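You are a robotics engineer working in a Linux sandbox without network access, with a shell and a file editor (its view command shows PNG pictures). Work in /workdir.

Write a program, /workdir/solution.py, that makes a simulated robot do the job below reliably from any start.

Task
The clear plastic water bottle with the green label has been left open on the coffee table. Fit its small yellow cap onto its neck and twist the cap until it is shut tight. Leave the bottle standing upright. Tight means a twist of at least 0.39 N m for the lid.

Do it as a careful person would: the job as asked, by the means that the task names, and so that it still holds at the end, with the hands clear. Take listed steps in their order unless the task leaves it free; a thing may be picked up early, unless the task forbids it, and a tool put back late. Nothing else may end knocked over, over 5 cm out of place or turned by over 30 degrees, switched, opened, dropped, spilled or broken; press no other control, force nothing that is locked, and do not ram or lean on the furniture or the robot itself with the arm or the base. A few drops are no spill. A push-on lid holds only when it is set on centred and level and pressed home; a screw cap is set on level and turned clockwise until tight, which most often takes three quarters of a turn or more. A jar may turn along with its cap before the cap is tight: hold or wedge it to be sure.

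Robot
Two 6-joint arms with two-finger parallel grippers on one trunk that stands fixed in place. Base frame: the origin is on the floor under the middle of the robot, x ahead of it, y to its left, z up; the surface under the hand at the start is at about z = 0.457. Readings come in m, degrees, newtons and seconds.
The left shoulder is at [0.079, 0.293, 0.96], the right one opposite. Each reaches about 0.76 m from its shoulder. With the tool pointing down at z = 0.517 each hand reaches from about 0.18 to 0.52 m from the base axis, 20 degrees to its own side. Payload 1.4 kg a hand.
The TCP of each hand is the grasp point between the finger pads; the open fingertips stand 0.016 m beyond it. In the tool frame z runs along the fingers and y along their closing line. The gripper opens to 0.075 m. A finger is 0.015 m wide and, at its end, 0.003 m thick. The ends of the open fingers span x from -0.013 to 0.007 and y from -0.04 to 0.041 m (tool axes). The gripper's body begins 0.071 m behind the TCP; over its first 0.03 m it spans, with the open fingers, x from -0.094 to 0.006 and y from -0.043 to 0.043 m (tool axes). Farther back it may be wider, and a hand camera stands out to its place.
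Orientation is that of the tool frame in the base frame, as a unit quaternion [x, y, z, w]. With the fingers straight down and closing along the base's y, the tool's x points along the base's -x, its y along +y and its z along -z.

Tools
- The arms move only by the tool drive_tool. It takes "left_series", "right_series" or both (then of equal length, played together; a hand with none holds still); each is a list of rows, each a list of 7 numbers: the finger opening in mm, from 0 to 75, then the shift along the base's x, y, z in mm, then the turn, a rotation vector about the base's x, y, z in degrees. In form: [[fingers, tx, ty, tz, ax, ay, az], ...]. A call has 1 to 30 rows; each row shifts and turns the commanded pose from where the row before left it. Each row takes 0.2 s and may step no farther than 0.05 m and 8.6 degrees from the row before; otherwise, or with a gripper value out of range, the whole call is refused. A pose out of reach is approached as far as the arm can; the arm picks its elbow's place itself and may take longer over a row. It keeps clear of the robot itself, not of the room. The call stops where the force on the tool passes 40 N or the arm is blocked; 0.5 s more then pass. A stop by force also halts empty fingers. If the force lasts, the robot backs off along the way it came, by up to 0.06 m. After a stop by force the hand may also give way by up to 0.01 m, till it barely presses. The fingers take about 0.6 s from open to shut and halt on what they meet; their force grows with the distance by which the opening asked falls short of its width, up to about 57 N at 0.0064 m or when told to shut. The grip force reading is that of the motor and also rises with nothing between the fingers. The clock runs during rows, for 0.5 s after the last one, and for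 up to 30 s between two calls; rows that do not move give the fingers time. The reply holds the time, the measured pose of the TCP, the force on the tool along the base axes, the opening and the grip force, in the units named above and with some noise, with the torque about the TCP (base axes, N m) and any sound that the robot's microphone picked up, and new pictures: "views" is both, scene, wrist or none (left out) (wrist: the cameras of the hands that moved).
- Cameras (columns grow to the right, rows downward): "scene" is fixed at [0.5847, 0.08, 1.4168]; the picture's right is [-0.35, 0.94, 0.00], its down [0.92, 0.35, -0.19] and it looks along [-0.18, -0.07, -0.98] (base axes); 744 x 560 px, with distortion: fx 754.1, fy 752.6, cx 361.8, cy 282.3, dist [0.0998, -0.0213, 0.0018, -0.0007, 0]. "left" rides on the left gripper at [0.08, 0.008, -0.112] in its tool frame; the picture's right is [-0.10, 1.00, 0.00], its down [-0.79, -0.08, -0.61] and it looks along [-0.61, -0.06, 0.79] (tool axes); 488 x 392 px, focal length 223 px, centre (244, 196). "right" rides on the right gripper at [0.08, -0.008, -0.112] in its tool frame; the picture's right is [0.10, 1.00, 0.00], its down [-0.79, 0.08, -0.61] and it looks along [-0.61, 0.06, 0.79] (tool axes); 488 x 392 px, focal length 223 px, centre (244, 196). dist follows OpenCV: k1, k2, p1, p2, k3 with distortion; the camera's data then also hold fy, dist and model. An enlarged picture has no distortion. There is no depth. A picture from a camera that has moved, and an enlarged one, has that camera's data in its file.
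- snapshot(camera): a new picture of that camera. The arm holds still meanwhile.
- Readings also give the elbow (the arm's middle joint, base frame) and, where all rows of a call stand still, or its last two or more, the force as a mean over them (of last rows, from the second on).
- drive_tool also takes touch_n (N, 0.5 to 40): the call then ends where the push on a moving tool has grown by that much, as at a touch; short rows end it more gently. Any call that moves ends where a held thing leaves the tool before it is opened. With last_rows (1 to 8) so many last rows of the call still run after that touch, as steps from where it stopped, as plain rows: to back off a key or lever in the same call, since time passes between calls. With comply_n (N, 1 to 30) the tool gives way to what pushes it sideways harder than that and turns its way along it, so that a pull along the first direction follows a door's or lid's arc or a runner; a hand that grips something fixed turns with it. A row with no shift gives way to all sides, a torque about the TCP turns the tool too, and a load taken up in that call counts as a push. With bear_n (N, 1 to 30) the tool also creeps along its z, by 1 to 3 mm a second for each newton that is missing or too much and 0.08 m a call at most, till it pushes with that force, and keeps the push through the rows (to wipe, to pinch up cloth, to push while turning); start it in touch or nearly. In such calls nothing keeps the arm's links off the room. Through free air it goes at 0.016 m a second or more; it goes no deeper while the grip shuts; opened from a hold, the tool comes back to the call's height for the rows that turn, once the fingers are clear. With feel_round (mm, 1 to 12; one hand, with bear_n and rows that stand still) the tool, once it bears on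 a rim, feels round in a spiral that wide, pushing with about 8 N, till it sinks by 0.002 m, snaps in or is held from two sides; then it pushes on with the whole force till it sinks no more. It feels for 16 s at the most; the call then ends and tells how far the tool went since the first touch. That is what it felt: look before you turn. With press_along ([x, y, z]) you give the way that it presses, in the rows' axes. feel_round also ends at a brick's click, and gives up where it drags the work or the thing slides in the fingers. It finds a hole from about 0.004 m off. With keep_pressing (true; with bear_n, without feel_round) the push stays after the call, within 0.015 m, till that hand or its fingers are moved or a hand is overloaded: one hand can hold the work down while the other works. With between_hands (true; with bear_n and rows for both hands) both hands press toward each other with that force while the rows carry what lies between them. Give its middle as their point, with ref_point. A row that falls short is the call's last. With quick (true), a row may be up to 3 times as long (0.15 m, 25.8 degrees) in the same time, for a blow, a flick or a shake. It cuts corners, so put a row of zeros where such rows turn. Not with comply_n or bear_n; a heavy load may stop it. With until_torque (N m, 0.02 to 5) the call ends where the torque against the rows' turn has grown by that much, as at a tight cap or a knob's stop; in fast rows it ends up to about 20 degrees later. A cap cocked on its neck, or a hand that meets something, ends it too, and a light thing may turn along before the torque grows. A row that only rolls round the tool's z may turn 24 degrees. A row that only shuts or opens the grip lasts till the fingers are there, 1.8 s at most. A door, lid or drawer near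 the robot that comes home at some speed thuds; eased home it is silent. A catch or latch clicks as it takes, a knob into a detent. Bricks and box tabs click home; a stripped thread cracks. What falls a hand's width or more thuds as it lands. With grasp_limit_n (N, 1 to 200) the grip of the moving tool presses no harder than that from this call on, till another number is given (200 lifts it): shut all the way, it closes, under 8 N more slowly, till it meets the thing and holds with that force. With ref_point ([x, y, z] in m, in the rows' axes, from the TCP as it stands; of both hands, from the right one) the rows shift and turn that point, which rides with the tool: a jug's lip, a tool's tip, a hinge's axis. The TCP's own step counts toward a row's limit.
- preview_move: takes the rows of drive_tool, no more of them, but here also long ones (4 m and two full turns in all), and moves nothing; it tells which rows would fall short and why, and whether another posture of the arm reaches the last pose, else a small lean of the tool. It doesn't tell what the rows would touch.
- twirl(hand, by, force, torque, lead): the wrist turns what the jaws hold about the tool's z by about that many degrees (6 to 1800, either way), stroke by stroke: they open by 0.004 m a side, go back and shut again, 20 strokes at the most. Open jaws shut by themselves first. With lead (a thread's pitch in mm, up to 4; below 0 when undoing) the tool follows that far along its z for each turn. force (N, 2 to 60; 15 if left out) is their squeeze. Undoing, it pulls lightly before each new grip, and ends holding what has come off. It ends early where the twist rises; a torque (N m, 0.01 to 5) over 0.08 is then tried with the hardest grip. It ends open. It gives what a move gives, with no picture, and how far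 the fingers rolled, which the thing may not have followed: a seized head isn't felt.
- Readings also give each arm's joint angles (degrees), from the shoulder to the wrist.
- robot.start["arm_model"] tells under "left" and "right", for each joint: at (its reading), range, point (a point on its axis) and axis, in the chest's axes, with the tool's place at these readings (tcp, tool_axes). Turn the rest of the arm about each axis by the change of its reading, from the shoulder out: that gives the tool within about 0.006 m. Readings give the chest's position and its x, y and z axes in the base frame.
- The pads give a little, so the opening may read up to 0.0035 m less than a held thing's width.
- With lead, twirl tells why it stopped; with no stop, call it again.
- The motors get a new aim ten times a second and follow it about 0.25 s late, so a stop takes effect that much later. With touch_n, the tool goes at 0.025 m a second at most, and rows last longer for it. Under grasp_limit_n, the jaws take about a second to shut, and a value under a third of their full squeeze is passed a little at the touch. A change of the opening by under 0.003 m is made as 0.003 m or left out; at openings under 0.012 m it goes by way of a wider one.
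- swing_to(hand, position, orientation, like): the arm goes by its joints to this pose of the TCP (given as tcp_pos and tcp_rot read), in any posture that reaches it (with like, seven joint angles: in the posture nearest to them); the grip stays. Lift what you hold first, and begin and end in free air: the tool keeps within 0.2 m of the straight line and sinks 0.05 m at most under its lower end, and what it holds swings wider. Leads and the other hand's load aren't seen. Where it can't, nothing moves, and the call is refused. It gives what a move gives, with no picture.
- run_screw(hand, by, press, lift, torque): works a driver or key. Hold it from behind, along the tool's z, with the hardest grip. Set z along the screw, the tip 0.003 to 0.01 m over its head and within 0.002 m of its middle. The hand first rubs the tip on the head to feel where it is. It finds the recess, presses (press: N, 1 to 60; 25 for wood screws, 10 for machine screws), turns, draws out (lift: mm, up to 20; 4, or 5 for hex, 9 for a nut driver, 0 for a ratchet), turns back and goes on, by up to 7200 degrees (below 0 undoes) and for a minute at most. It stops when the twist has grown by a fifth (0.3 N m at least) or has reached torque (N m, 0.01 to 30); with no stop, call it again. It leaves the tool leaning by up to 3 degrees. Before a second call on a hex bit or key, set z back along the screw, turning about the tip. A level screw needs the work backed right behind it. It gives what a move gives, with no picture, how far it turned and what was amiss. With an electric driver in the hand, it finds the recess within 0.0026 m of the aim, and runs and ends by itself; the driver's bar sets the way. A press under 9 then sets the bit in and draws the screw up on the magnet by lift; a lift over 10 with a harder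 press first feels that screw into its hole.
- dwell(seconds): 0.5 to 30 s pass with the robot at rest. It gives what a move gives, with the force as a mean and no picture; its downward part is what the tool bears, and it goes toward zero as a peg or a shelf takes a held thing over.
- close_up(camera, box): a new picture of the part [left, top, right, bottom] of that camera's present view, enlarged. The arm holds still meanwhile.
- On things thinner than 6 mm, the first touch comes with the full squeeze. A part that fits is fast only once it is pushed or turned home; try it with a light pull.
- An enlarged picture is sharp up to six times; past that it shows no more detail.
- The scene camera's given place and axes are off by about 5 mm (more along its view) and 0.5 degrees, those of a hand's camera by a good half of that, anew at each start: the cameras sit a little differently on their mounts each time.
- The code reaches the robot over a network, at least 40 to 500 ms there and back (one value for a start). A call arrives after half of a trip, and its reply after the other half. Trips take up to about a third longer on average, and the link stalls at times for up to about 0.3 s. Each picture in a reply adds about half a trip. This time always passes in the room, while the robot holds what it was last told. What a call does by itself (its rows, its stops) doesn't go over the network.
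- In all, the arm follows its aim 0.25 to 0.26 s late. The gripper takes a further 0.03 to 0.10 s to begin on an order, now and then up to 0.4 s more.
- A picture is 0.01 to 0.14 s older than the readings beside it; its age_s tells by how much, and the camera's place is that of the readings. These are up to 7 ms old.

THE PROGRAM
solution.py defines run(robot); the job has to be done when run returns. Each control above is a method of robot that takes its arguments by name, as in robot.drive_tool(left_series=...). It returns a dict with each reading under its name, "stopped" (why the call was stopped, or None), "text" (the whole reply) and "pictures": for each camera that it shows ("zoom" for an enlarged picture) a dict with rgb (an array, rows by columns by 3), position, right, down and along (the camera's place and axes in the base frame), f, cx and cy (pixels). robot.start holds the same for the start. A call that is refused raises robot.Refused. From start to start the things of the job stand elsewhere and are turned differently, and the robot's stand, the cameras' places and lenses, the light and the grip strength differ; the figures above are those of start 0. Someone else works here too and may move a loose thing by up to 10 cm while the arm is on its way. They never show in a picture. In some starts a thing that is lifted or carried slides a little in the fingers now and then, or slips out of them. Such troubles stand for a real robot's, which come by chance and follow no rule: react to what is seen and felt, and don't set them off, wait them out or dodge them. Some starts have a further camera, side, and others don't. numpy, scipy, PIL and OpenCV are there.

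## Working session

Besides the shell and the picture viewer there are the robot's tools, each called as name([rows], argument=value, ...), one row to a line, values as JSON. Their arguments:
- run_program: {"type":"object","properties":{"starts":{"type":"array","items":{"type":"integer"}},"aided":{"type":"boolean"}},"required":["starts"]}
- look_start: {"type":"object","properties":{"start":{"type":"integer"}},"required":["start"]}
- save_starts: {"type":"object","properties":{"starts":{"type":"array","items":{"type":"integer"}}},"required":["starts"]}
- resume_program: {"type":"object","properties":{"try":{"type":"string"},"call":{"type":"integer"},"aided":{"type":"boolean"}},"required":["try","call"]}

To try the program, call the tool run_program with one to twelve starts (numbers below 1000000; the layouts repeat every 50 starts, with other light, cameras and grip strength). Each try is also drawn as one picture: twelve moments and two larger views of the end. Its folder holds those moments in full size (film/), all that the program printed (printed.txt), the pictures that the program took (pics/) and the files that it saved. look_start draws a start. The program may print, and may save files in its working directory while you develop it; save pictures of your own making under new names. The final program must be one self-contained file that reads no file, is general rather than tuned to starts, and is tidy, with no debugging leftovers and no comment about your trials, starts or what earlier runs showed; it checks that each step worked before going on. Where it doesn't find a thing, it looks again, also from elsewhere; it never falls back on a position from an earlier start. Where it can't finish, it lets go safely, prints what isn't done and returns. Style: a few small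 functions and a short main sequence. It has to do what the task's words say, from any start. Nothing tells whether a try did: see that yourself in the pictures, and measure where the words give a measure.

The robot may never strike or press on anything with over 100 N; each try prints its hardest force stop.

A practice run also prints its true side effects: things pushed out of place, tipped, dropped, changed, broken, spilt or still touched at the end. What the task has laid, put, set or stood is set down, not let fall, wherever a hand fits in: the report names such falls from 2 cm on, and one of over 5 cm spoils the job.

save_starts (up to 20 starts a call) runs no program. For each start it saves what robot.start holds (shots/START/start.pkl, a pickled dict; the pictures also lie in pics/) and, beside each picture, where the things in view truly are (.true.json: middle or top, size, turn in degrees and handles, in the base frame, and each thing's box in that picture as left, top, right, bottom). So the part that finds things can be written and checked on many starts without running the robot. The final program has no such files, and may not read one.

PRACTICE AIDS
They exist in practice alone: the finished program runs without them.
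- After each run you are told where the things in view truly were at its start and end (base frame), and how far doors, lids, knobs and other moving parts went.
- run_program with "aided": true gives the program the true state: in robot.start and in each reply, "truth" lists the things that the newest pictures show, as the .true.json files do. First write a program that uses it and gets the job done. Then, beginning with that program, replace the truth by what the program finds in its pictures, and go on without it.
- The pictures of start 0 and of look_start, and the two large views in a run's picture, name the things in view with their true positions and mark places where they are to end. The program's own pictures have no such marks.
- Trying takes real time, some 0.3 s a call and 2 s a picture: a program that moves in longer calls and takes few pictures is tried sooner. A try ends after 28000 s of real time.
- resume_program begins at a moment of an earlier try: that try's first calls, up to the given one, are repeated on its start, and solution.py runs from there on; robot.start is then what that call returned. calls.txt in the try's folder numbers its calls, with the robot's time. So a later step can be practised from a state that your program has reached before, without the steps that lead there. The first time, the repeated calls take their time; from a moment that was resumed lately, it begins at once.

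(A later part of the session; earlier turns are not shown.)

```bash
cd /workdir && sed -n 400,800p main.py
```

```text
            self.glide(place + lead.clip(-0.015, 0.015), turn(twist.clip(-0.05, 0.05)) @ rot, step)

    def nudge(self, shift, step=0.035):
        self.glide(self.aim[0] + shift, self.aim[1], step)

    def rise(self):
        lacking = CRUISE - self.pose()[0][2]
        if lacking > 0.02:
            self.nudge(lacking * UP)

    def park(self):
        side = np.sign(self.pivots[0][1])
        place = np.array([0.33, 0.33 * side, CRUISE + 0.1])
        if apart(self.pose()[0], place) > 0.04:
            self.rise()
            self.move(place, attitude(-40 * side, 5), step=0.045)

    def grip(self, opening, force=200):
        self.opening = opening
        self.drive([self.aim] * 2, grasp_limit_n=force)
        return self.reply["width"]

    def has_cap(self):
        return self.opening == 0 and 0.026 < self.reply["width"] < 0.037


def room_for(hand, cap, heading, neck):
    """The gap between the bottle and a hand that comes down on the cap."""
    wrist = cap - 0.15 * ahead(heading)
    parts = [(cap - back * ahead(heading), width) for back, width in ((0, 0.035), (0.04, 0.05), (0.08, 0.06), (0.15, 0.06))]
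    parts.append((wrist - 0.08 * ahead(hand.bearing(wrist)), 0.05))
    return min(apart(middle, neck) - width for middle, width in parts) - 0.032


def choose(hand, options):
    """The cheapest of (cost, poses, plan) and its cost, where falling short of the poses costs more."""
    best = np.inf, None
    for cost, poses, plan in sorted(options, key=lambda option: option[0]):
        if cost < best[0]:
            best = min(best, (cost + hand.shortfall(poses), plan))
    return best


def ways_to_pick(hand, cap, neck, swerve):
    """Headings and tilts for taking the cap; those that come close to the bottle cost more."""
    for heading in hand.bearing(cap) + np.arange(-75, 76, 15):
        room = 1000 * min(room_for(hand, cap, heading, neck), 0.025)
        for tilt in (45, 48) if room > -5 else ():
            poses = [(place, attitude(heading, tilt)) for place in (at_height(cap, CRUISE), cap)]
            yield 25 - room + abs(heading - hand.bearing(cap) - swerve) / 20 + tilt - 45, poses, (heading, tilt)


def ways_to_neck(hand, neck, swerve):
    """Headings for working on the bottle's neck; those along the arm cost least."""
    for heading in hand.bearing(neck) + np.arange(-75, 76, 15):
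        poses = (at_height(neck, CRUISE), attitude(heading, 45)), (neck, attitude(heading, 45 + LEAN))
        yield abs(heading - hand.bearing(neck) - swerve) / 10, poses, heading


def ways_to_hold(hand, cap, swerve):
    """Headings, tilts and heights for a hold on the bottle's waist, low enough to leave the cap to the other hand."""
    for rank, (tilt, height) in enumerate([(78, TABLE + 0.108), (72, TABLE + 0.098), (82, TABLE + 0.128)]):
        for heading in hand.bearing(cap) + np.arange(0, 76, 15):
            back, rot = cap - 0.1 * ahead(heading), attitude(heading, tilt)
            poses = (back + 0.04 * UP, attitude(heading, 50)), (at_height(back, height), rot), (at_height(cap, height), rot)
            yield 3 * rank + abs(heading - hand.bearing(cap) - 40 - swerve) / 15, poses, (heading, tilt, height)


def ways_to_twist(hand, cap):
    """Tilts at which to take the cap, and how far to swing to either side; upright and far cost least."""
    for rank, (tilt, sweep) in enumerate([(10, 80), (20, 70), (30, 60), (10, 50), (30, 50), (35, 45), (40, 40), (45, 30)]):
        poses = [(cap, attitude(hand.bearing(cap) + side * sweep, tilt)) for side in (1, 0, -1)]
        yield 3 * rank, poses, (tilt, sweep)


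def sight(hand, *things):
    """Centres and leans of (shape, guess) pairs, from one close-up."""
    pic = hand.close_up(*(guess for _, guess in things))
    poses = [measure(pic, shape, guess, leaning=shape is CAP_FROM_ASIDE and guess[2] > TABLE + 0.1) for shape, guess in things]
    for pose, (shape, _) in zip(poses, things):
        if pose is None:
            raise Trouble(f"the {shape.name} is out of sight")
    return poses


def take_cap(hand, shape, cap, rot, force):
    """Bring the open fingers down round the cap by sight and shut them."""
    hand.opening = 55
    hand.settle(cap + 0.026 * UP, rot, 0.003)
    cap = sight(hand, (shape, cap))[0][:3]
    hand.settle(cap + (0.004 if cap[2] < TABLE + 0.1 else 0.001) * UP, rot, 0.0022, step=0.008)
    hand.grip(0, force)
    if not hand.has_cap():
        raise Trouble("the cap is not between the fingers")
    return cap


def hover_cap(hand, neck, heading, rot, short):
    """Steer the cap by sight to just over the mouth, a little short of it and with its near edge low.

    It only ever comes down, which keeps the joints' friction the same. Gives the collar's place.
    """
    sightings = [neck]
    hand.move(neck + 0.06 * UP, rot)
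    hand.move(neck + 0.038 * UP, rot)
    for _ in range(14):
        cap, collar = sight(hand, (CAP_FROM_ASIDE, hand.pose()[0]), (COLLAR_FROM_ASIDE, neck))
        sightings.append(collar[:3])
        neck, askew = np.median(sightings[-4:], axis=0), cap[3:] - np.radians(LEAN) * ahead(heading - 90)
        miss = neck - short * ahead(heading) + (ON_RIM + 0.0045) * UP - cap[:3]
        if miss[2] < -0.008 and np.linalg.norm(askew) > 0.08:
            rot = turn(-askew) @ rot
            hand.move(neck + 0.06 * UP, rot)
            hand.move(neck + 0.038 * UP, rot)
        elif miss[2] > -0.002 and abs(miss @ ahead(heading)) < 0.0018 and abs(miss @ ahead(heading + 90)) < 0.001:
            break
        else:
            hand.nudge(at_height(0.6 * miss, np.clip(miss[2], -0.005, 0)))
    if np.linalg.norm(miss) > 0.006:
        raise Trouble("the cap does not get over the bottle's mouth")
    return neck


def height_over(hand, cap, collar):
    """How high the cap stands over the collar, taking the two to be equally far from the camera."""
    eye = hand.view()["position"]
    return cap[2] - eye[2] - (collar[2] - eye[2]) * apart(cap[:3], eye) / apart(collar[:3], eye)


def hook_cap(hand, neck, heading):
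    """Let the cap down on the rim and slide it ahead till its edge hooks the neck and it sinks; tells whether it did."""
    start = hand.pose()[0]
    hand.nudge(-0.006 * UP, step=0.003)
    for _ in range(10):
        cap, collar = sight(hand, (CAP_FROM_ASIDE, hand.pose()[0]), (COLLAR_FROM_ASIDE, neck))
        height, pressing = height_over(hand, cap, collar), hand.reading[0][2] - hand.aim[0][2] > 0.008
        if height < ON_RIM - 0.003:
            return True
        if (hand.pose()[0] - start) @ ahead(heading) > 0.008:
            break
        hand.nudge(0.0012 * ahead(heading) - (0.0003 if pressing else 0.002) * UP)
    return False


def swing(hand, pivot, rot, angles, **options):
    """Turn the hand clockwise about the upright through the pivot; tells why it stopped, if it did."""
    return hand.drive([hand.as_read(pivot, turn(-np.radians(angle) * UP) @ rot) for angle in angles], **options)


def twist_of(hand):
    """The torque about the upright that the wrist's roll joint bears."""
    fingers = hand.pose()[1][:, 2]
    return np.dot(hand.reply["moment"], fingers) / fingers[2]


def wring(hand, room, idle):
    """Turn on in small steps, by `room` degrees at most; tells whether the twist rose to tight."""
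    pivot, rot = hand.pose()
    for angle in np.arange(3.5, room, 3.5):
        if swing(hand, pivot, rot, [angle]) or not hand.has_cap():
            return False
        if twist_of(hand) - idle > TWIST:
            return True
    return False


class Job:
    """The steps of the task."""

    def __init__(self, robot):
        self.scene, self.left, self.right = Camera(robot, "scene"), Hand(robot, "left"), Hand(robot, "right")
        self.table, self.carrier, self.origin, self.tilt = self.scene.first, None, None, 45
        self.offered, self.seated, self.swerve = False, False, 0

    def prepare(self):
        for hand in self.left, self.right:
            hand.calibrate(self.table, hand.first)
            hand.park()
        self.table = self.scene.close_up(*ZONE)
        self.left.calibrate(self.table, self.left.look())

    def clear_way(self, hand):
        """Lift a hand high above the things on the table, and take the other one out of its way."""
        hand.rise()
        (self.left if hand is self.right else self.right).park()

    def views(self, targets):
        """Cameras and their pictures: first the scene's, then each hand's from over one target after another."""
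        yield self.scene, self.scene.close_up(*ZONE)
        for target in [places[0] for places in targets if places] + LOOKOUTS:
            for hand in self.right, self.left:
                heading, reach = hand.bearing(target), np.clip(apart(target, hand.pivots[0]) - 0.1, 0.27, 0.48)
                self.clear_way(hand)
                hand.move(at_height(hand.pivots[0], CRUISE + 0.04) + reach * ahead(heading), attitude(heading, 10))
                yield hand, hand.calibrate(self.table, hand.look())

    def survey(self):
        """Places of the capped bottle's top, or of the open one's collar and the loose cap; two views must agree."""
        shapes = [CAPPED] * self.offered + [COLLAR] + [CAP] * (not self.carrier)
        seen, sure = {shape: [] for shape in shapes}, {}
        for camera, pic in self.views(seen.values()):
            for shape in shapes:
                place = None if shape in sure else camera.spot(pic, shape)
                if place is not None:
                    if any(apart(place, earlier) < 0.03 for earlier in seen[shape]):
                        sure[shape] = place
                    seen[shape].append(place)
                if CAPPED in sure or (COLLAR in sure and (self.carrier or CAP in sure)):
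                    return sure
        raise Trouble(f"the {'cap' if COLLAR in sure else 'bottle'} is not to be seen")

    def confirm(self, hand, shape, place):
        """Look at a thing from near by: its exact place, provided that it is still there."""
        seen = hand.spot(hand.calibrate(self.table, hand.look()), shape, place, 0.05)
        if seen is None or apart(seen, place) > 0.025:
            raise Trouble(f"the {shape.name} is no longer where it was")
        return seen

    def look_over(self, hand, shape, place):
        """Take a hand high over the bottle's neck; gives its heading, and the neck's place as it sees it."""
        self.clear_way(hand)
        heading = choose(hand, ways_to_neck(hand, place, self.swerve))[1]
        hand.move(at_height(place, CRUISE), attitude(heading, 45))
        return heading, self.confirm(hand, shape, place)

    def plan_pick(self, cap, neck):
        for hand, limit in (self.right, 25), (self.left, 45), (self.right, 45):
            self.clear_way(hand)
            cost, plan = choose(hand, ways_to_pick(hand, cap, neck, self.swerve))
            if cost < limit:
                return hand, *plan
        raise Trouble("no hand reaches the cap")

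    def pick_cap(self, cap, neck):
        hand, heading, tilt = self.plan_pick(cap, neck)
        rot, back = attitude(heading, tilt), cap - 0.02 * ahead(heading)
        hand.move(at_height(back, CRUISE), rot)
        hand.opening = 55
        hand.move(back + 0.07 * UP, rot)
        self.origin = take_cap(hand, CAP_FROM_ASIDE, self.confirm(hand, CAP, cap), rot, 20), rot
        self.carrier, self.tilt = hand, tilt
        hand.nudge(0.03 * UP, step=0.015)

    def set_cap_on(self, hand, neck):
        heading, neck = self.look_over(hand, COLLAR, neck)
        rot, self.offered, self.seated = attitude(heading, self.tilt + LEAN), True, False
        for short in 0.003, 0.0045, 0.002, 0.003, 0.006:
            neck = hover_cap(hand, neck, heading, rot, short)
            if hook_cap(hand, neck, heading):
                hand.grip(55)
                self.carrier = None
                hand.nudge(0.03 * UP, step=0.015)
                return neck + SEATED * UP
            hand.nudge(0.03 * UP)
        raise Trouble("the cap does not go over the neck")

    def visit(self, hand, cap):
        """Bring a hand just over the cap on the bottle, unless it is there; gives the cap's place as it sees it."""
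        if np.linalg.norm(hand.pose()[0] - cap) > 0.05:
            heading, cap = self.look_over(hand, CAPPED, cap)
            hand.move(cap + 0.03 * UP, attitude(heading, 45))
        return cap

    def check_seat(self, hand, cap):
        """See that the cap sits squarely on the neck; if it does not, take it off again."""
        cap = self.visit(hand, cap)
        cap, collar = sight(hand, (CAP_FROM_ASIDE, cap), (COLLAR_FROM_ASIDE, cap - SEATED * UP))
        if height_over(hand, cap, collar) > SEATED + 0.0025 or np.linalg.norm(cap[3:]) > 0.09:
            take_cap(hand, CAP_FROM_ASIDE, cap[:3], hand.pose()[1], 20)
            self.carrier, self.tilt = hand, np.degrees(np.arccos(-hand.pose()[1][2, 2]))
            raise Trouble("the cap sat askew")
        self.seated = True
        return cap[:3]

    def hold_bottle(self, cap):
        hand, cap = self.right, self.visit(self.right, cap)
        heading, tilt, height = choose(hand, ways_to_hold(hand, cap, self.swerve))[1]
        way, aside, rot = ahead(heading), ahead(heading + 90), attitude(heading, tilt)
        hand.opening = 75
        hand.move(cap - 0.1 * way + 0.04 * UP, attitude(heading, 50))
        hand.settle(at_height(cap - 0.1 * way, height), rot, 0.004)
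        waist = at_height(cap + aside * ((self.confirm(hand, CAPPED_FROM_BELOW, cap) - cap) @ aside), height)
        hand.settle(waist - 0.045 * way, rot, 0.002)
        hand.settle(waist + 0.008 * way, rot, 0.002, step=0.012)
        if not 0.052 < hand.grip(0, 28) < 0.068:
            raise Trouble("the bottle is not between the fingers")

    def tighten(self, cap):
        """Twist stroke by stroke until the cap is tight, and is so again in a fresh grip."""
        hand = self.left
        tilt, sweep = choose(hand, ways_to_twist(hand, cap))[1]
        rot = attitude(hand.bearing(cap) + sweep, tilt)
        hand.move(cap + 0.08 * UP, rot)
        cap, idle, tight = self.confirm(hand, CAPPED, cap), 0.12, False
        for _ in range(2 + 400 // sweep):
            cap = take_cap(hand, CAPPED, cap, rot, 42)
            if tight:
                if wring(hand, 40, idle):
                    return
                tight = False
            elif swing(hand, hand.pose()[0], rot, np.linspace(0, 2 * sweep, sweep // 4 + 2), until_torque=0.2):
                tight = wring(hand, 2 * sweep + 10 - np.degrees(np.linalg.norm(turn_between(rot, hand.pose()[1]))), idle)
            else:
                idle = np.clip(twist_of(hand), 0.08, 0.25)
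            hand.grip(55)
            hand.nudge(0.03 * UP)
        raise Trouble("the cap does not come tight")

    def close_bottle(self):
        places = self.survey()
        if CAPPED not in places and not self.carrier:
            self.pick_cap(places[CAP], places[COLLAR])
        hand = self.carrier or self.right
        top = places[CAPPED] if CAPPED in places else self.set_cap_on(hand, places[COLLAR])
        if not self.seated:
            top = self.check_seat(hand, top)
        self.hold_bottle(top)
        self.tighten(top)
        self.withdraw()
        self.look_over(self.right, CAPPED, top)

    def withdraw(self):
        """Let go of all but a cap that is being carried, and move both hands clear."""
        if self.carrier and not self.carrier.has_cap():
            self.carrier = None
        for hand in self.left, self.right:
            place, rot = hand.pose()
            if hand is not self.carrier and hand.opening == 0:
                hand.grip(75 if rot[2, 2] > -0.4 else 55)
            if rot[2, 2] > -0.4:
                hand.move(place - 0.1 * unit(at_height(rot[:, 2], 0)), rot, step=0.015)
            hand.rise()
            hand.opening = 0 if hand is self.carrier else 75
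            hand.park()

    def put_cap_back(self):
        hand, (cap, rot) = self.carrier, self.origin
        self.clear_way(hand)
        hand.move(at_height(cap, CRUISE), rot)
        hand.settle(cap + 0.02 * UP, rot, 0.003)
        hand.settle(cap + 0.004 * UP, rot, 0.0015)
        self.carrier = None
        self.withdraw()


def run(robot):
    job = Job(robot)

    def works(step):
        try:
            step()
            return True
        except (Trouble, robot.Refused) as trouble:
            print(f"{step.__name__}: {trouble}")
            return False

    works(job.prepare)
    for job.swerve in 0, 0, 20, -20, 40, 0:
        done = works(job.close_bottle)
        if not works(job.withdraw):
            works(job.withdraw)
        if done:
            return
    if job.carrier:
        works(job.put_cap_back)
    print("Not done: the cap is not tight on the bottle.")
```

```bash
cd /workdir && cat dev.py && cat sm.py nt.sh tw.sh tl.py lay.py lagn.py
```

```text
import pickle, os, time as _t
np.set_printoptions(suppress=True,linewidth=200,precision=1)
class Log:
    def __init__(s, robot):
        s.old=[]; s.r=robot; s.start=robot.start
        if 'arm_model' not in robot.start or robot.start.get('time',1)>0:
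            a,n=open('/workdir/replay.txt').read().split(); s.old=pickle.load(open('/workdir/runs/'+a+'/log.pkl','rb'))[:int(n)+1]; s.start=s.old[0][2]
        s.Refused=robot.Refused; s.n=0; s.items=[('start',{},s.start)]; s.things={}; s.f=open('notes.txt','w'); s.see(s.start); s.out=s.start; s.t=0
    def see(s,o):
        for t in o.get('truth') or []: s.things[t['name']]=t
    def __getattr__(s,name):
        def call(**kw):
            s.n+=1
            if s.n<len(s.old): nm,kw,out=s.old[s.n]; assert nm==name,(s.n,name)
            else:
                try: out=getattr(s.r,name)(**kw)
                except s.Refused as e: s.note('   REFUSED',e); s.n-=1; raise
            s.items.append((name,kw,out)); s.see(out); s.out=out; s.t=out.get('time',s.t)
            if out.get('stopped'): s.note('   STOP',out['stopped'])
            snd=[l for l in out['text'].split('\n') if not l.startswith(('time','left_','right_','chest','head pan','left joints','right joints','stopped')) and 'times;' not in l and 'stops so far' not in l and l.strip() not in ('','taken')]
            if snd and name!='preview_move': s.note('   TEXT',snd)
            return out
        return call
    def note(s,*a): print(s.n,'t%.0f'%s.t,*a,file=s.f); s.f.flush()
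    def save(s): pickle.dump(s.items,open('log.pkl','wb'))
    def tr(s):
        t=s.things.get('lid'); b=s.things.get('water bottle')
        f=lambda t:'%s y%d t%s'%(np.round(np.array(t['centre'])*1000).astype(int),t['yaw'],t['tilt']) if t else '-'
        return '| lid %s bot %s'%(f(t),f(b)) if s.things else ''
def mm(v): return np.asarray(v)*1000
def patch(r):
    g=globals()
    def wrap(owner,name,after=None,before=None):
        f=owner[name] if isinstance(owner,dict) else getattr(owner,name)
        def w(*a,**k):
            if before: r.note(*before(*a,**k))
            out=f(*a,**k)
            if after:
                m=after(out,*a,**k)
                if m: r.note(*m)
            return out
        w.__name__=name
        if isinstance(owner,dict): owner[name]=w
        else: setattr(owner,name,w)
    last={}
    def true_aim(o,h,*a,**k):
        if r.n<len(r.old):
            aim=None
            for n,kw,out in r.old[:r.n+1]:
                for row in kw.get(h.name+'_series',[]): aim=(aim[0]+np.array(row[1:4])/1000,turn(np.radians(row[4:]))@aim[1])
                if aim is None or out.get('stopped'): aim=np.array(out[h.name+'_tcp_pos']),Rotation.from_quat(out[h.name+'_tcp_rot']).as_matrix()
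            h.aim=aim
    wrap(Hand,'drive',true_aim)
    wrap(g,'fit_edges',lambda o,*a,**k:last.update(q=o[1],p=o[0]))
    wrap(g,'likeness',lambda o,*a,**k:last.update(l=o.max()))
    def sg(o,h,*t):
        if len(o)==2:
            l,b=r.things.get('lid'),r.things.get('water bottle'); fw=unit(at_height(h.pose()[1][:,2],0)); M=np.array([fw,np.cross(UP,fw),UP]); f=lambda v:' '.join('%.1f'%x for x in v)
            tr=''
            if l and b: tr='T '+f(M@(mm(l['centre'])-mm(b['centre'])-[0,0,94]))+' t%s/%s'%(l['tilt'],b['tilt'])
            return ('  rel',f(M@mm(o[0]-o[1])[:3]),'L',f(np.degrees(M@o[0][3:])[:2]),tr,'N',f(M@mm(o[1][:3]-t[1][1])),'lag %.1f'%mm(h.reading[0]-h.aim[0])[2],'q',*last['qs'][-2:])
    wrap(g,'sight',sg); last['qs']=[]
    wrap(g,'measure',lambda o,pic,shape,guess,**k:last['qs'].append(int(100*last['q'])) or None if o is not None and shape in (CAP_FROM_ASIDE,COLLAR_FROM_ASIDE) and guess[2]>.6 else ('   measure',shape.name[:7],'ok' if o is not None else 'FAIL',mm(last['p'][:3]),'d',mm(last['p'][:3]-guess),'lean',np.degrees(last['p'][3:5]),'q%.2f l%.2f'%(last['q'],last['l']),r.tr()))
    wrap(g,'match_fingers',lambda o,*a:('   fingers',mm(o) if o is not None else None,'q%.2f'%last['q']))
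    wrap(g,'match_grain',lambda o,*a:('   grain',)+((mm(o[0][:3]),np.degrees(o[0][3:]),'sd',mm(np.sqrt(np.diag(o[1]))[:3])) if o else (None,)))
    st=lambda h:(h.name,mm(h.pose()[0]),'lag',mm(h.reading[0]-h.aim[0]),'F',h.reply['ft_force'],'w',h.reply['width'],h.reply['grip_force'])
    wrap(Hand,'settle',lambda o,h,p,R,within=None,**k:('  settle',*st(h),'miss',mm(p-h.pose()[0])))
    wrap(Hand,'nudge',lambda o,h,s,*a,**k:('  nudge',mm(s),*st(h)) if np.linalg.norm(s)>.012 else None)
    wrap(Hand,'grip',lambda o,h,*a:('  grip',a,*st(h)))
    wrap(g,'swing',lambda o,h,p,R,an,**k:('  swing %.0f'%an[-1],'got %.0f'%np.degrees(np.linalg.norm(turn_between(R,h.pose()[1]))),'twist %.2f'%twist_of(h),'R %.2f'%r.out['right_moment'][2],*st(h)))
    wrap(g,'height_over',lambda o,*a:('     happ %.1f'%mm(o),))
    wrap(g,'hook_cap',lambda o,*a:('  hook',o)); wrap(g,'choose',lambda o,h,*a:('  choose',h.name,'%.1f'%o[0],np.round(o[1],3) if o[1] is not None else None))
    for n in ('prepare','survey','pick_cap','set_cap_on','check_seat','hold_bottle','tighten','withdraw','put_cap_back'):
        wrap(Job,n,before=lambda *a,n=n:(n.upper(),r.tr()))
    g['print']=lambda *a,**k:(_print(*a,**k),None if 'file' in k else r.note('PRINT',*a))[0]
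_run=run; _print=print
def run(robot):
    r=Log(robot); patch(r)
    try:
        _run(r); r.snapshot(camera='scene'); r.note('END',r.tr())
    finally: r.save()
# one-paragraph summary per run
import sys,glob,re,pickle,numpy as np
for d in sorted(glob.glob(f'runs/{sys.argv[1]}_start*'),key=lambda d:int(d.split('start')[1])):
    try: L=open(d+'/notes.txt').read().split('\n')
    except: print(d,'no notes'); continue
    out=[]
    for l in L:
        w=l.split()
        if len(w)<3: continue
        t=re.sub(r'[][(),]|np.float64|array','',l).split()
        if w[2] in('SURVEY','PICK_CAP','SET_CAP_ON','CHECK_SEAT','HOLD_BOTTLE','TIGHTEN','WITHDRAW','PUT_CAP_BACK'): out.append(w[2][:2]+w[0])
        elif w[2]=='hook': out.append('h'+w[3][0])
        elif w[2]=='choose' and float(t[4])>2: out.append('c('+' '.join('%.3g'%float(x) for x in t[4:] if x!='None')+')')
        elif w[2]=='PRINT': out.append('!'+w[0]+' '+' '.join(w[4:])[:50]+'!')
        elif w[2]=='STOP' and 'torque grew' not in l: out.append('STOP'+w[0]+':'+' '.join(w[3:])[:60])
        elif w[2]=='TEXT':
            m=re.search(r'\(row \d+: ([^;]+); short by ([\d.]+)',l); x='T:'+(m[1][8:]+' '+m[2] if m else ' '.join(w[3:])[:70])
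            if not out or out[-1][:14]!=x[:14]: out.append(x+'@'+w[0])
        elif w[2]=='swing' and float(t[3])>45 and not out[-1].startswith('w'): out.append('s'+t[5])
        elif w[2]=='swing':
            if out[-1].startswith('w'): out.pop()
            out.append('w%s/%s'%(t[5],t[7]))
        elif w[2]=='grip' and out and out[-1].startswith('w'): out[-1]='W'+out[-1][1:]
        elif w[2]=='END': out.append('END '+w[1]+' '+' '.join(t[4:]))
    print(d.split('start')[1]+':',' '.join(out)[:int(sys.argv[2]) if len(sys.argv)>2 else 600])
#!/bin/bash
sed 's/np.float64//g; s/array//g; s/[][(),]//g; s/\. / /g; s/  */ /g' runs/$1/notes.txt | awk -v a=${2:-0} -v b=${3:-9999} '$1>=a && $1<=b' | sed 's/^\([0-9]*\) t[0-9]* /\1 /' | cut -c1-${4:-150}
#!/bin/bash
# compact twist log
./nt.sh $1 ${2:-0} ${3:-999} 200 | awk '/TIGHTEN/{on=1} on{ if($2=="swing") printf "%s:%s/%s/%s ", $1,$3,$5,$7; else if($2=="grip"||$2=="nudge") next; else print "\n"$0} /WITHDRAW/{on=0}' | grep -v '^$' | cut -c1-${4:-400}
import pickle,sys,numpy as np
from scipy.spatial.transform import Rotation as R
np.set_printoptions(suppress=True,linewidth=200,precision=2)
L=pickle.load(open(f'runs/{sys.argv[1]}/log.pkl','rb')); th={}
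for i,(n,kw,o) in enumerate(L):
    for t in o.get('truth') or []: th[t['name']]=t
    if int(sys.argv[2])<=i<=int(sys.argv[3]) and n=='drive_tool':
        l,b=th['lid'],th['water bottle']; h='left' if 'left_series' in kw else 'right'; rows=np.array(kw[h+'_series'])
        f=lambda v:' '.join('%d'%round(1000*x) for x in v)
        print(i,h[0],'%d'%rows[-1,0],'rz%d'%rows[:,6].sum(),'| L',f(o['left_tcp_pos']),'w%.1f/%d'%(1000*o['left_width'],o['left_grip_force']),'M%.2f'%o['left_moment'][2],'| R',f(o['right_tcp_pos']),'w%.1f/%d'%(1000*o['right_width'],o['right_grip_force']),'| lid',f(l['centre']),'y%d'%l['yaw'],'bot',f(b['centre']),'y%d t%d'%(b['yaw'],b['tilt']))
import pickle, json, glob, numpy as np
def layout(s):
    th={}
    for f in glob.glob(f'shots/{s}/pics/*.true.json'):
        for t in json.load(open(f))['things']: th[t['name']]=t
    b=np.array(th['water bottle']['centre'][:2]); l=th.get('lid'); c=np.array(th['cologne pump']['handles'][0][:2])
    l=np.array(l['centre'][:2]) if l else {0:np.array([.587,-.049])}.get(s)
    return b,l,c,th
if __name__=='__main__':
  for s in range(30):
    b,l,c,th=layout(s)
    pol=lambda v:'%.3f@%4d'%(np.hypot(*v),np.degrees(np.arctan2(v[1],v[0])))
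    print(s,'b',b,'l',l,'c',c,'c-b',pol(c-b),'b-l',pol(b-l) if l is not None else '', 'Lrad',pol(b-[.06,.3]),'Rrad',pol(b-[.06,-.3]), th.get('lemon cologne bottle',{}).get('yaw'))
import pickle,numpy as np
np.set_printoptions(suppress=True,linewidth=200,precision=2)
D=pickle.load(open('lagm.pkl','rb'))
def ev(b,g,show=False):
    E=[];Q=[]
    for k,d in D.items():
        c=np.zeros(6); lag=np.zeros(6); e=[]
        for i,q0,q1,a,J,dist,n in d:
            pred=np.clip(q0,a-c-b,a-c+b); dq=q1-q0
            f=lambda p:1000*np.linalg.norm((J@np.radians(p-q1))[:3])
            if dist<60 and abs(dq).max()<15: e.append((f(pred),f(a-lag),f(a))); Q.append(pred-q1)
            lag=a-q1; moved=abs(dq)>.25
            c=np.where(moved,c+g*(lag-np.sign(dq)*b-c),np.clip(c,lag-b,lag+b))
        E+=e
        if show: print(k,len(e),np.median(e,0),np.percentile(e,90,axis=0))
    return np.median(E,0),np.percentile(E,90,axis=0),np.std(Q,0)
b=np.array([.22,.72,.3,.3,.35,.3])
for g in (0,.2,.5,1): print(g,*ev(b,g))
for j in range(5):
    for s in (.5,1.4): bb=b.copy(); bb[j]*=s; print(j,s,*ev(bb,.4))
ev(b,.4,True)
```

```bash
cd /workdir && python3 sm.py 020 900; ./nt.sh 020_start3 0 80 220 | head -70
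```

```text
3: SU4 PI11 c(19.5 54.9 48) T:at its end (1 is at the shoulder) 0.01@34 STOP36:stopped in row 1 (right hand): the arm was blocked; the comm T:at its end (1 is at the shoulder) 0.023@36 !36 stopped in row 1 (right hand): the arm was blocked! WI36 SU38 PI45 c(14.8 9.9 45) STOP69:stopped in row 1 (right hand): the arm was blocked (hand on  !69 stopped in row 1 (right hand): the arm was blocked! WI69 SU72 PI79 c(13.2 40 45) !101 the cap is out of sight! WI101 SU103 PI110 c(15.2 9.9 48) T:at its end (1 is at the shoulder) 0.01@143 !152 the cap is not between the fingers! WI152 STOP154:stopped in row 8 (right hand): the arm was blocked; the comm !154 stopped in row 8 (right hand): the arm was blocked! WI154 SU156 PI163 c(24 84.9 48) T:is stretched 0.008@183 !184 the cap is no longer where it was! WI184 SU187 PI194 c(12 25 45) !224 the cap is out of sight! WI224 !226 done: the cap is not tight on 
5: SU4 PI11 SE23 hT CH43 HO44 TI59 c(6 30 60) s120 s120 STOP95:stopped in row 13 (left hand): the held thing left the tool; s87 W3/0.03 STOP105:stopped in row 12 (left hand): the held thing left the tool; s81 W3/0.03 STOP118:stopped in row 13 (left hand): the held thing left the tool; s86 W3/0.04 STOP131:stopped in row 11 (left hand): the held thing left the tool; s68 W3/0.01 s117 s3 W23/0.84 !159 the cap does not come tight! WI159 SU165 HO173 TI209 c(6 30 60) STOP221:stopped in row 13 (left hand): the held thing left the tool; s77 W3/-0.03 s1 W10/0.67 w3/0.70 WI248 WI259 END t406 lid 555 82 667 y-70 t0 bot 555 82 563 y123 t0
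6: SU4 T:would meet the robot's body 0.016@8 PI11 SE23 c(4.5 96.4) hT CH49 HO50 c(3.3 96 72 0.6) TI70 c(192 10 50) T:would meet the robot's body 0.028@79 !101 the cap is not between the fingers! WI101 SU107 T:would meet the robot's body 0.015@114 HO116 c(4.5 96.6) c(3.3 95.9 72 0.6) TI148 c(194 10 50) T:would meet the robot's body 0.036@157 !179 the cap is not between the fingers! WI179 SU185 T:would meet the robot's body 0.014@192 HO194 c(2.5 96.3) c(4 95.6 72 0.6) TI222 c(196 10 50) T:would meet the robot's body 0.007@231 !253 the cap is not between the fingers! WI253 SU259 T:would meet the robot's body 0.011@266 HO268 c(117 51.1) T:would meet the robot's body 0.014@280 c(35.7 126 78 0.6) T:at its end (1 is at the shoulder) 0.004@302 TI332 c(189 10 50) T:would meet the robot's body 0.007@341 !363 the cap is not between the fingers! WI363 T:at its end (1 is at the shoulder) 0.011@367 SU369
12: SU4 PI17 SE31 hT CH57 HO58 TI73 s159 s159 !99 the bottle is out of sight! WI99 SU105 HO113 TI129 s11 W3/0.73 w2/0.79 WI151 WI162 END t231 lid 399 193 667 y-93 t0 bot 399 193 563 y92 t0
13: SU4 PI23 SE37 hT CH69 HO70 TI80 s160 s88 W23/0.81 w2/0.71 WI117 WI128 END t139 lid 394 114 667 y-72 t0 bot 394 114 563 y-153 t0
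20: SU4 PI11 SE22 c(3 82.5) hT CH46 HO47 T:at its end (1 is at the shoulder) 0.009@63 TI67 c(132 10 80) T:would meet the other arm 0.004@76 !98 the cap is not between the fingers! WI98 SU104 HO112 c(3 82.3) T:at its end (1 is at the shoulder) 0.009@133 TI141 c(134 10 80) T:would meet the other arm 0.011@150 !172 the cap is not between the fingers! WI172 SU178 HO186 T:at its end (1 is at the shoulder) 0.009@205 TI211 c(142 10 80) T:would meet the other arm 0.016@220 !242 the cap is not between the fingers! WI242 SU248 T:would meet the robot's body 0.004@254 HO256 c(5 82.4) c(4.7 97.3 72 0.6) TI287 c(145 10 80) T:would meet the other arm 0.032@296 !318 the cap is not between the fingers! WI318 SU324 HO332 c(5.3 97.3 72 0.6) TI359 c(146 10 50) T:would meet the other arm 0.033@368 !390 the cap is not between the fingers! WI390 SU396 HO404 c(3 82.4) !413 the bottle is no longer where it was! WI41
27: SU4 PI11 SE22 hT CH46 HO47 c(7.7 66.6 82 0.6) TI72 s159 s96 W6/0.64 w6/0.66 WI108 WI119 END t131 lid 469 211 667 y-28 t0 bot 469 211 563 y107 t0
28: SU4 PI17 c(6 68.6 45) SE32 hT CH52 HO53 TI64 c(3 20 70) s139 s26 W119/0.78 w30/0.84 WI159 WI170 END t192 lid 462 -70 667 y-99 t0 bot 462 -70 563 y-30 t0
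0 PREPARE | lid 587 -49 463 y-135 t0 bot 593 50 563 y-73 t0
0 fingers -1.8 -0.9 0.7 q0.67
0 grain 6.9 -6.8 4.9 3.1 4.9 0.7 sd 1.3 1.1 0.7
1 fingers 3.1 -0.3 -0.6 q0.71
1 grain -4.8 -4.2 -2.2 0.6 -3 0.5 sd 1.3 1.1 1.1
4 fingers 0.1 -0.4 -0.3 q0.74
4 grain 0.9 -3.4 -5.3 -0.6 0.4 0.1 sd 0.8 0.6 0.7
4 SURVEY | lid 587 -49 463 y-135 t0 bot 593 50 563 y-73 t0
6 measure bottle ok 590.1 47 659 d -1.4 -0.5 2 lean -0 -0 q0.86 l0.95 | lid 587 -49 463 y-135 t0 bot 593 50 563 y-73 t0
7 measure cap ok 598.9 -56.5 442.1 d 11.9 -3.5 -21.4 lean 0 -0 q0.80 l1.00 | lid 587 -49 463 y-135 t0 bot 593 50 563 y-73 t0
9 fingers 0.4 -0.1 -0.7 q0.85
9 grain -3 -2.8 -5.9 0.1 0 0.2 sd 0.7 0.7 0.5
10 measure bottle ok 596 48.1 655.4 d 1.5 0.6 -1.6 lean 0 -0 q0.88 l0.90 | lid 587 -49 463 y-135 t0 bot 593 50 563 y-73 t0
11 measure cap ok 592.9 -53.2 455 d 4.4 -0.2 -8.5 lean 0 0 q0.86 l1.00 | lid 587 -49 463 y-135 t0 bot 593 50 563 y-73 t0
11 PICK_CAP | lid 587 -49 463 y-135 t0 bot 593 50 563 y-73 t0
29 choose right 19.5 54.9 48 
32 grain -5 -5.6 6.2 -0.3 0.1 0.2 sd 1.5 1 1.1
33 measure cap ok 587.9 -52.6 460.1 d 2.5 3.5 -3.4 lean 0 -0 q0.78 l0.97 | lid 587 -49 463 y-135 t0 bot 593 50 563 y-73 t0
34 TEXT 'right hand out of reach approached as far as the arm can: row 2 row 2: joint 2 at its end 1 is at the shoulder; short by 0.01 m and 0.0 degrees'
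35 TEXT 'right hand out of reach approached as far as the arm can: row 1 row 1: joint 2 at its end 1 is at the shoulder; short by 0.009 m and 0.0 degrees'
36 STOP stopped in row 1 right hand: the arm was blocked; the commanded pose is now the measured one
36 TEXT 'right hand out of reach approached as far as the arm can: row 1 row 1: joint 2 at its end 1 is at the shoulder; short by 0.023 m and 2.0 degrees'
36 PRINT close_bottle: stopped in row 1 right hand: the arm was blocked; the commanded pose is now the measured one
36 WITHDRAW | lid 587 -49 463 y-135 t0 bot 593 50 563 y-73 t0
37 nudge 0 0 235.2 right 600.3 -53.9 737.8 lag -8.9 -4.6 -9 F -1.2 -1.1 -1.3 w 0.055 0.0
38 SURVEY | lid 587 -49 463 y-135 t0 bot 593 50 563 y-73 t0
40 measure bottle ok 590.3 47 658.7 d -1.2 -0.5 1.7 lean -0 -0 q0.89 l0.96 | lid 587 -49 463 y-135 t0 bot 593 50 563 y-73 t0
41 measure cap ok 598.5 -56.4 442.6 d 11.5 -1.9 -20.9 lean 0 -0 q0.80 l1.00 | lid 587 -49 463 y-135 t0 bot 593 50 563 y-73 t0
43 fingers 0.1 0.1 -0.5 q0.84
43 grain -0.5 -0.5 -1.9 -0.1 0 0.1 sd 0.7 0.7 0.5
44 measure bottle ok 597.6 49.2 652.8 d 3.1 1.7 -4.2 lean 0 -0 q0.81 l0.90 | lid 587 -49 463 y-135 t0 bot 593 50 563 y-73 t0
45 measure cap ok 592.5 -53.4 455.2 d 5.5 -0.4 -8.3 lean 0 0 q0.85 l1.00 | lid 587 -49 463 y-135 t0 bot 593 50 563 y-73 t0
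45 PICK_CAP | lid 587 -49 463 y-135 t0 bot 593 50 563 y-73 t0
62 choose right 14.8 9.9 45 
65 grain 3 -3.3 0.3 0.3 0.5 1 sd 0.5 0.8 0.7
66 measure cap ok 589 -54.5 461 d 2.5 -1.3 -2.5 lean -0 -0 q0.77 l0.96 | lid 587 -49 463 y-135 t0 bot 593 50 563 y-73 t0
69 STOP stopped in row 1 right hand: the arm was blocked hand on something outside; the commanded pose is now the measured one
69 PRINT close_bottle: stopped in row 1 right hand: the arm was blocked hand on something outside; the commanded pose is now the measured one
69 WITHDRAW | lid 587 -49 463 y-135 t0 bot 593 50 563 y-73 t0
70 nudge 0 0 220.3 right 613.2 -42.4 723.1 lag -12.3 -9.4 -23.3 F -4.7 -3.5 -0.6 w 0.055 0.1
71 nudge 0 0 23.9 right 606.8 -45.7 733.6 lag -18.9 -12.7 -36.1 F -2.4 -1.5 -2.0 w 0.075 0.0
72 SURVEY | lid 587 -49 463 y-135 t0 bot 593 50 563 y-73 t0
74 measure bottle ok 590.3 47 658.7 d -1.2 -0.5 1.7 lean -0 -0 q0.86 l0.94 | lid 587 -49 463 y-135 t0 bot 593 50 563 y-73 t0
75 measure cap ok 598.3 -56.4 443.2 d 11.3 -1.9 -20.3 lean -0 -0 q0.80 l1.00 | lid 587 -49 463 y-135 t0 bot 593 50 563 y-73 t0
77 fingers 0.1 0.1 -0.2 q0.84
77 grain -0.6 -0.4 -1.5 -0 -0.1 -0.1 sd 0.6 0.7 0.5
78 measure bottle ok 597.6 49.5 652 d 4.6 2 -5 lean 0 -0 q0.81 l0.93 | lid 587 -49 463 y-135 t0 bot 593 50 563 y-73 t0
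79 measure cap ok 592.3 -53.2 454.6 d 5.3 -0.2 -8.9 lean 0 0 q0.86 l1.00 | lid 587 -49 463 y-135 t0 bot 593 50 563 y-73 t0
79 PICK_CAP | lid 587 -49 463 y-135 t0 bot 593 50 563 y-73 t0
```

```bash
cd /workdir && python3 lay.py | cut -c1-170; python3 - <<'E'
import pickle
s=pickle.load(open('shots/0/start.pkl','rb'))
import pprint; pprint.pprint(s['arm_model'])
E
```

```text
0 b [0.564 0.136] l [ 0.587 -0.049] c [0.46 0.29] c-b 0.186@ 124 b-l 0.186@  97 Lrad 0.530@ -18 Rrad 0.666@  40 -135.0
1 b [0.479 0.114] l [ 0.552 -0.014] c [0.424 0.325] c-b 0.218@ 104 b-l 0.147@ 119 Lrad 0.458@ -23 Rrad 0.589@  44 -135.0
2 b [0.503 0.125] l [ 0.516 -0.049] c [0.389 0.29 ] c-b 0.201@ 124 b-l 0.174@  94 Lrad 0.476@ -21 Rrad 0.614@  43 -135.0
3 b [0.593 0.05 ] l [ 0.587 -0.049] c [0.46 0.29] c-b 0.274@ 118 b-l 0.099@  86 Lrad 0.589@ -25 Rrad 0.638@  33 -135.0
4 b [0.452 0.05 ] l None c [0.424 0.325] c-b 0.276@  95 b-l  Lrad 0.465@ -32 Rrad 0.526@  41 -135.0
5 b [0.576 0.066] l [ 0.516 -0.049] c [0.389 0.29 ] c-b 0.292@ 129 b-l 0.130@  62 Lrad 0.567@ -24 Rrad 0.633@  35 -135.0
6 b [ 0.26  -0.047] l [ 0.481 -0.085] c [0.354 0.255] c-b 0.316@  72 b-l 0.224@ 170 Lrad 0.401@ -60 Rrad 0.323@  51 -135.0
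7 b [0.484 0.142] l None c [0.424 0.325] c-b 0.193@ 108 b-l  Lrad 0.452@ -20 Rrad 0.612@  46 -135.0
8 b [0.287 0.003] l [ 0.516 -0.049] c [0.389 0.29 ] c-b 0.305@  70 b-l 0.235@ 167 Lrad 0.374@ -52 Rrad 0.379@  53 -135.0
9 b [0.325 0.035] l [0.516 0.021] c [0.389 0.361] c-b 0.332@  78 b-l 0.192@ 175 Lrad 0.375@ -45 Rrad 0.427@  51 -135.0
10 b [0.417 0.004] l [ 0.481 -0.085] c [0.354 0.255] c-b 0.259@ 104 b-l 0.110@ 125 Lrad 0.464@ -39 Rrad 0.469@  40 -135.0
11 b [0.358 0.024] l [ 0.481 -0.014] c [0.354 0.325] c-b 0.301@  90 b-l 0.129@ 162 Lrad 0.406@ -42 Rrad 0.440@  47 -135.0
12 b [0.398 0.197] l [ 0.53 -0.1 ] c [0.68 0.23] c-b 0.284@   6 b-l 0.325@ 113 Lrad 0.353@ -16 Rrad 0.601@  55 None
13 b [0.391 0.12 ] l [ 0.48 -0.15] c [0.63 0.18] c-b 0.246@  14 b-l 0.284@ 108 Lrad 0.377@ -28 Rrad 0.535@  51 180.0
14 b [0.47  0.207] l None c [0.389 0.361] c-b 0.174@ 117 b-l  Lrad 0.420@ -12 Rrad 0.652@  51 -135.0
15 b [0.317 0.058] l [ 0.481 -0.014] c [0.354 0.325] c-b 0.270@  82 b-l 0.179@ 156 Lrad 0.353@ -43 Rrad 0.441@  54 -135.0
16 b [ 0.332 -0.018] l [ 0.516 -0.049] c [0.389 0.29 ] c-b 0.313@  79 b-l 0.187@ 170 Lrad 0.418@ -49 Rrad 0.392@  46 -135.0
17 b [0.506 0.016] l [ 0.516 -0.12 ] c [0.389 0.219] c-b 0.234@ 119 b-l 0.136@  94 Lrad 0.529@ -32 Rrad 0.547@  35 -135.0
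18 b [0.356 0.084] l [0.516 0.021] c [0.389 0.361] c-b 0.279@  83 b-l 0.172@ 158 Lrad 0.366@ -36 Rrad 0.485@  52 -135.0
19 b [ 0.364 -0.035] l [ 0.481 -0.085] c [0.354 0.255] c-b 0.290@  91 b-l 0.127@ 156 Lrad 0.452@ -47 Rrad 0.403@  41 -135.0
20 b [ 0.279 -0.013] l [ 0.481 -0.085] c [0.354 0.255] c-b 0.278@  74 b-l 0.214@ 160 Lrad 0.382@ -55 Rrad 0.361@  52 -135.0
21 b [0.45  0.091] l None c [0.389 0.29 ] c-b 0.208@ 107 b-l  Lrad 0.442@ -28 Rrad 0.552@  45 -135.0
22 b [0.369 0.1  ] l [ 0.516 -0.049] c [0.389 0.29 ] c-b 0.191@  83 b-l 0.209@ 134 Lrad 0.368@ -32 Rrad 0.505@  52 -135.0
23 b [0.351 0.153] l [ 0.552 -0.014] c [0.424 0.325] c-b 0.187@  67 b-l 0.261@ 140 Lrad 0.326@ -26 Rrad 0.538@  57 -135.0
24 b [0.316 0.002] l [ 0.516 -0.12 ] c [0.389 0.219] c-b 0.229@  71 b-l 0.234@ 148 Lrad 0.393@ -49 Rrad 0.396@  49 -135.0
25 b [0.269 0.069] l [0.516 0.021] c [0.389 0.361] c-b 0.316@  67 b-l 0.252@ 169 Lrad 0.312@ -47 Rrad 0.424@  60 -135.0
26 b [ 0.372 -0.064] l [ 0.516 -0.12 ] c [0.389 0.219] c-b 0.284@  86 b-l 0.155@ 158 Lrad 0.479@ -49 Rrad 0.391@  37 -135.0
27 b [0.467 0.215] l [ 0.552 -0.014] c [0.424 0.325] c-b 0.118@ 111 b-l 0.244@ 110 Lrad 0.416@ -11 Rrad 0.656@  51 -135.0
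28 b [ 0.46  -0.071] l [ 0.552 -0.085] c [0.424 0.255] c-b 0.328@  96 b-l 0.093@ 171 Lrad 0.546@ -42 Rrad 0.461@  29 -135.0
29 b [0.32  0.173] l [ 0.516 -0.049] c [0.389 0.29 ] c-b 0.136@  59 b-l 0.296@ 131 Lrad 0.289@ -26 Rrad 0.540@  61 -135.0
{'left': {'at': [19.14, 27.07, 0.0, 109.43, 43.19, 90.44, 19.18],
          'axis': [[0.0, 0.0, -1.0],
                   [0.3279, 0.9447, 0.0],
                   [0.0, 0.0, 0.0],
                   [0.3279, 0.9447, 0.0],
                   [0.3279, 0.9447, 0.0],
                   [0.9447, -0.3279, 0.0055],
                   [-0.0077, -0.0055, 1.0]],
          'point': [[0.06, 0.3, -0.0409],
                    [0.0789, 0.2934, 0.0],
                    [0.0789, 0.2934, 0.0],
                    [0.1924, 0.254, 0.2351],
                    [0.3928, 0.1844, 0.0987],
                    [0.4305, 0.1714, 0.0249],
                    [0.3935, 0.1845, -0.0106]],
          'range': [[-148.0, 173.0],
                    [-88.0, 118.0],
                    [0.0, 0.0],
                    [2.0, 175.0],
                    [-88.0, 88.0],
                    [2.0, 178.0],
                    [-118.0, 118.0]],
          'slides': [False, False, False, False, False, False, False],
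          'tcp': [0.3505, 0.1852, -0.142],
          'tool_axes': [[-1.0, -0.0006, -0.0078],
                        [-0.0006, 1.0, 0.0055],
                        [0.0077, 0.0055, -1.0]]},
 'right': {'at': [37.38, 27.75, 0.0, 86.0, 65.91, 89.52, 37.23],
           'axis': [[0.0, 0.0, 1.0],
                    [-0.6071, 0.7947, 0.0],
                    [0.0, 0.0, 0.0],
                    [-0.6071, 0.7947, 0.0],
                    [-0.6071, 0.7947, 0.0],
                    [-0.7946, -0.6071, -0.0059],
                    [-0.0004, 0.0102, -0.9999]],
           'point': [[0.06, -0.3, -0.0409],
                     [0.0759, -0.2878, 0.0],
                     [0.0759, -0.2878, 0.0],
                     [0.1736, -0.2132, 0.2336],
                     [0.371, -0.0624, 0.1898],
                     [0.4027, -0.0382, 0.1161],
                     [0.3713, -0.0618, 0.0805]],
           'range': [[-148.0, 173.0],
                     [-88.0, 118.0],
                     [0.0, 0.0],
                     [2.0, 175.0],
                     [-88.0, 88.0],
                     [2.0, 178.0],
                     [-118.0, 118.0]],
           'slides': [False, False, False, False, False, False, False],
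           'tcp': [0.3273, -0.0606, -0.0504],
           'tool_axes': [[-1.0, -0.0027, 0.0004],
                         [-0.0027, 0.9999, 0.0102],
                         [-0.0004, 0.0102, -0.9999]]}}
```

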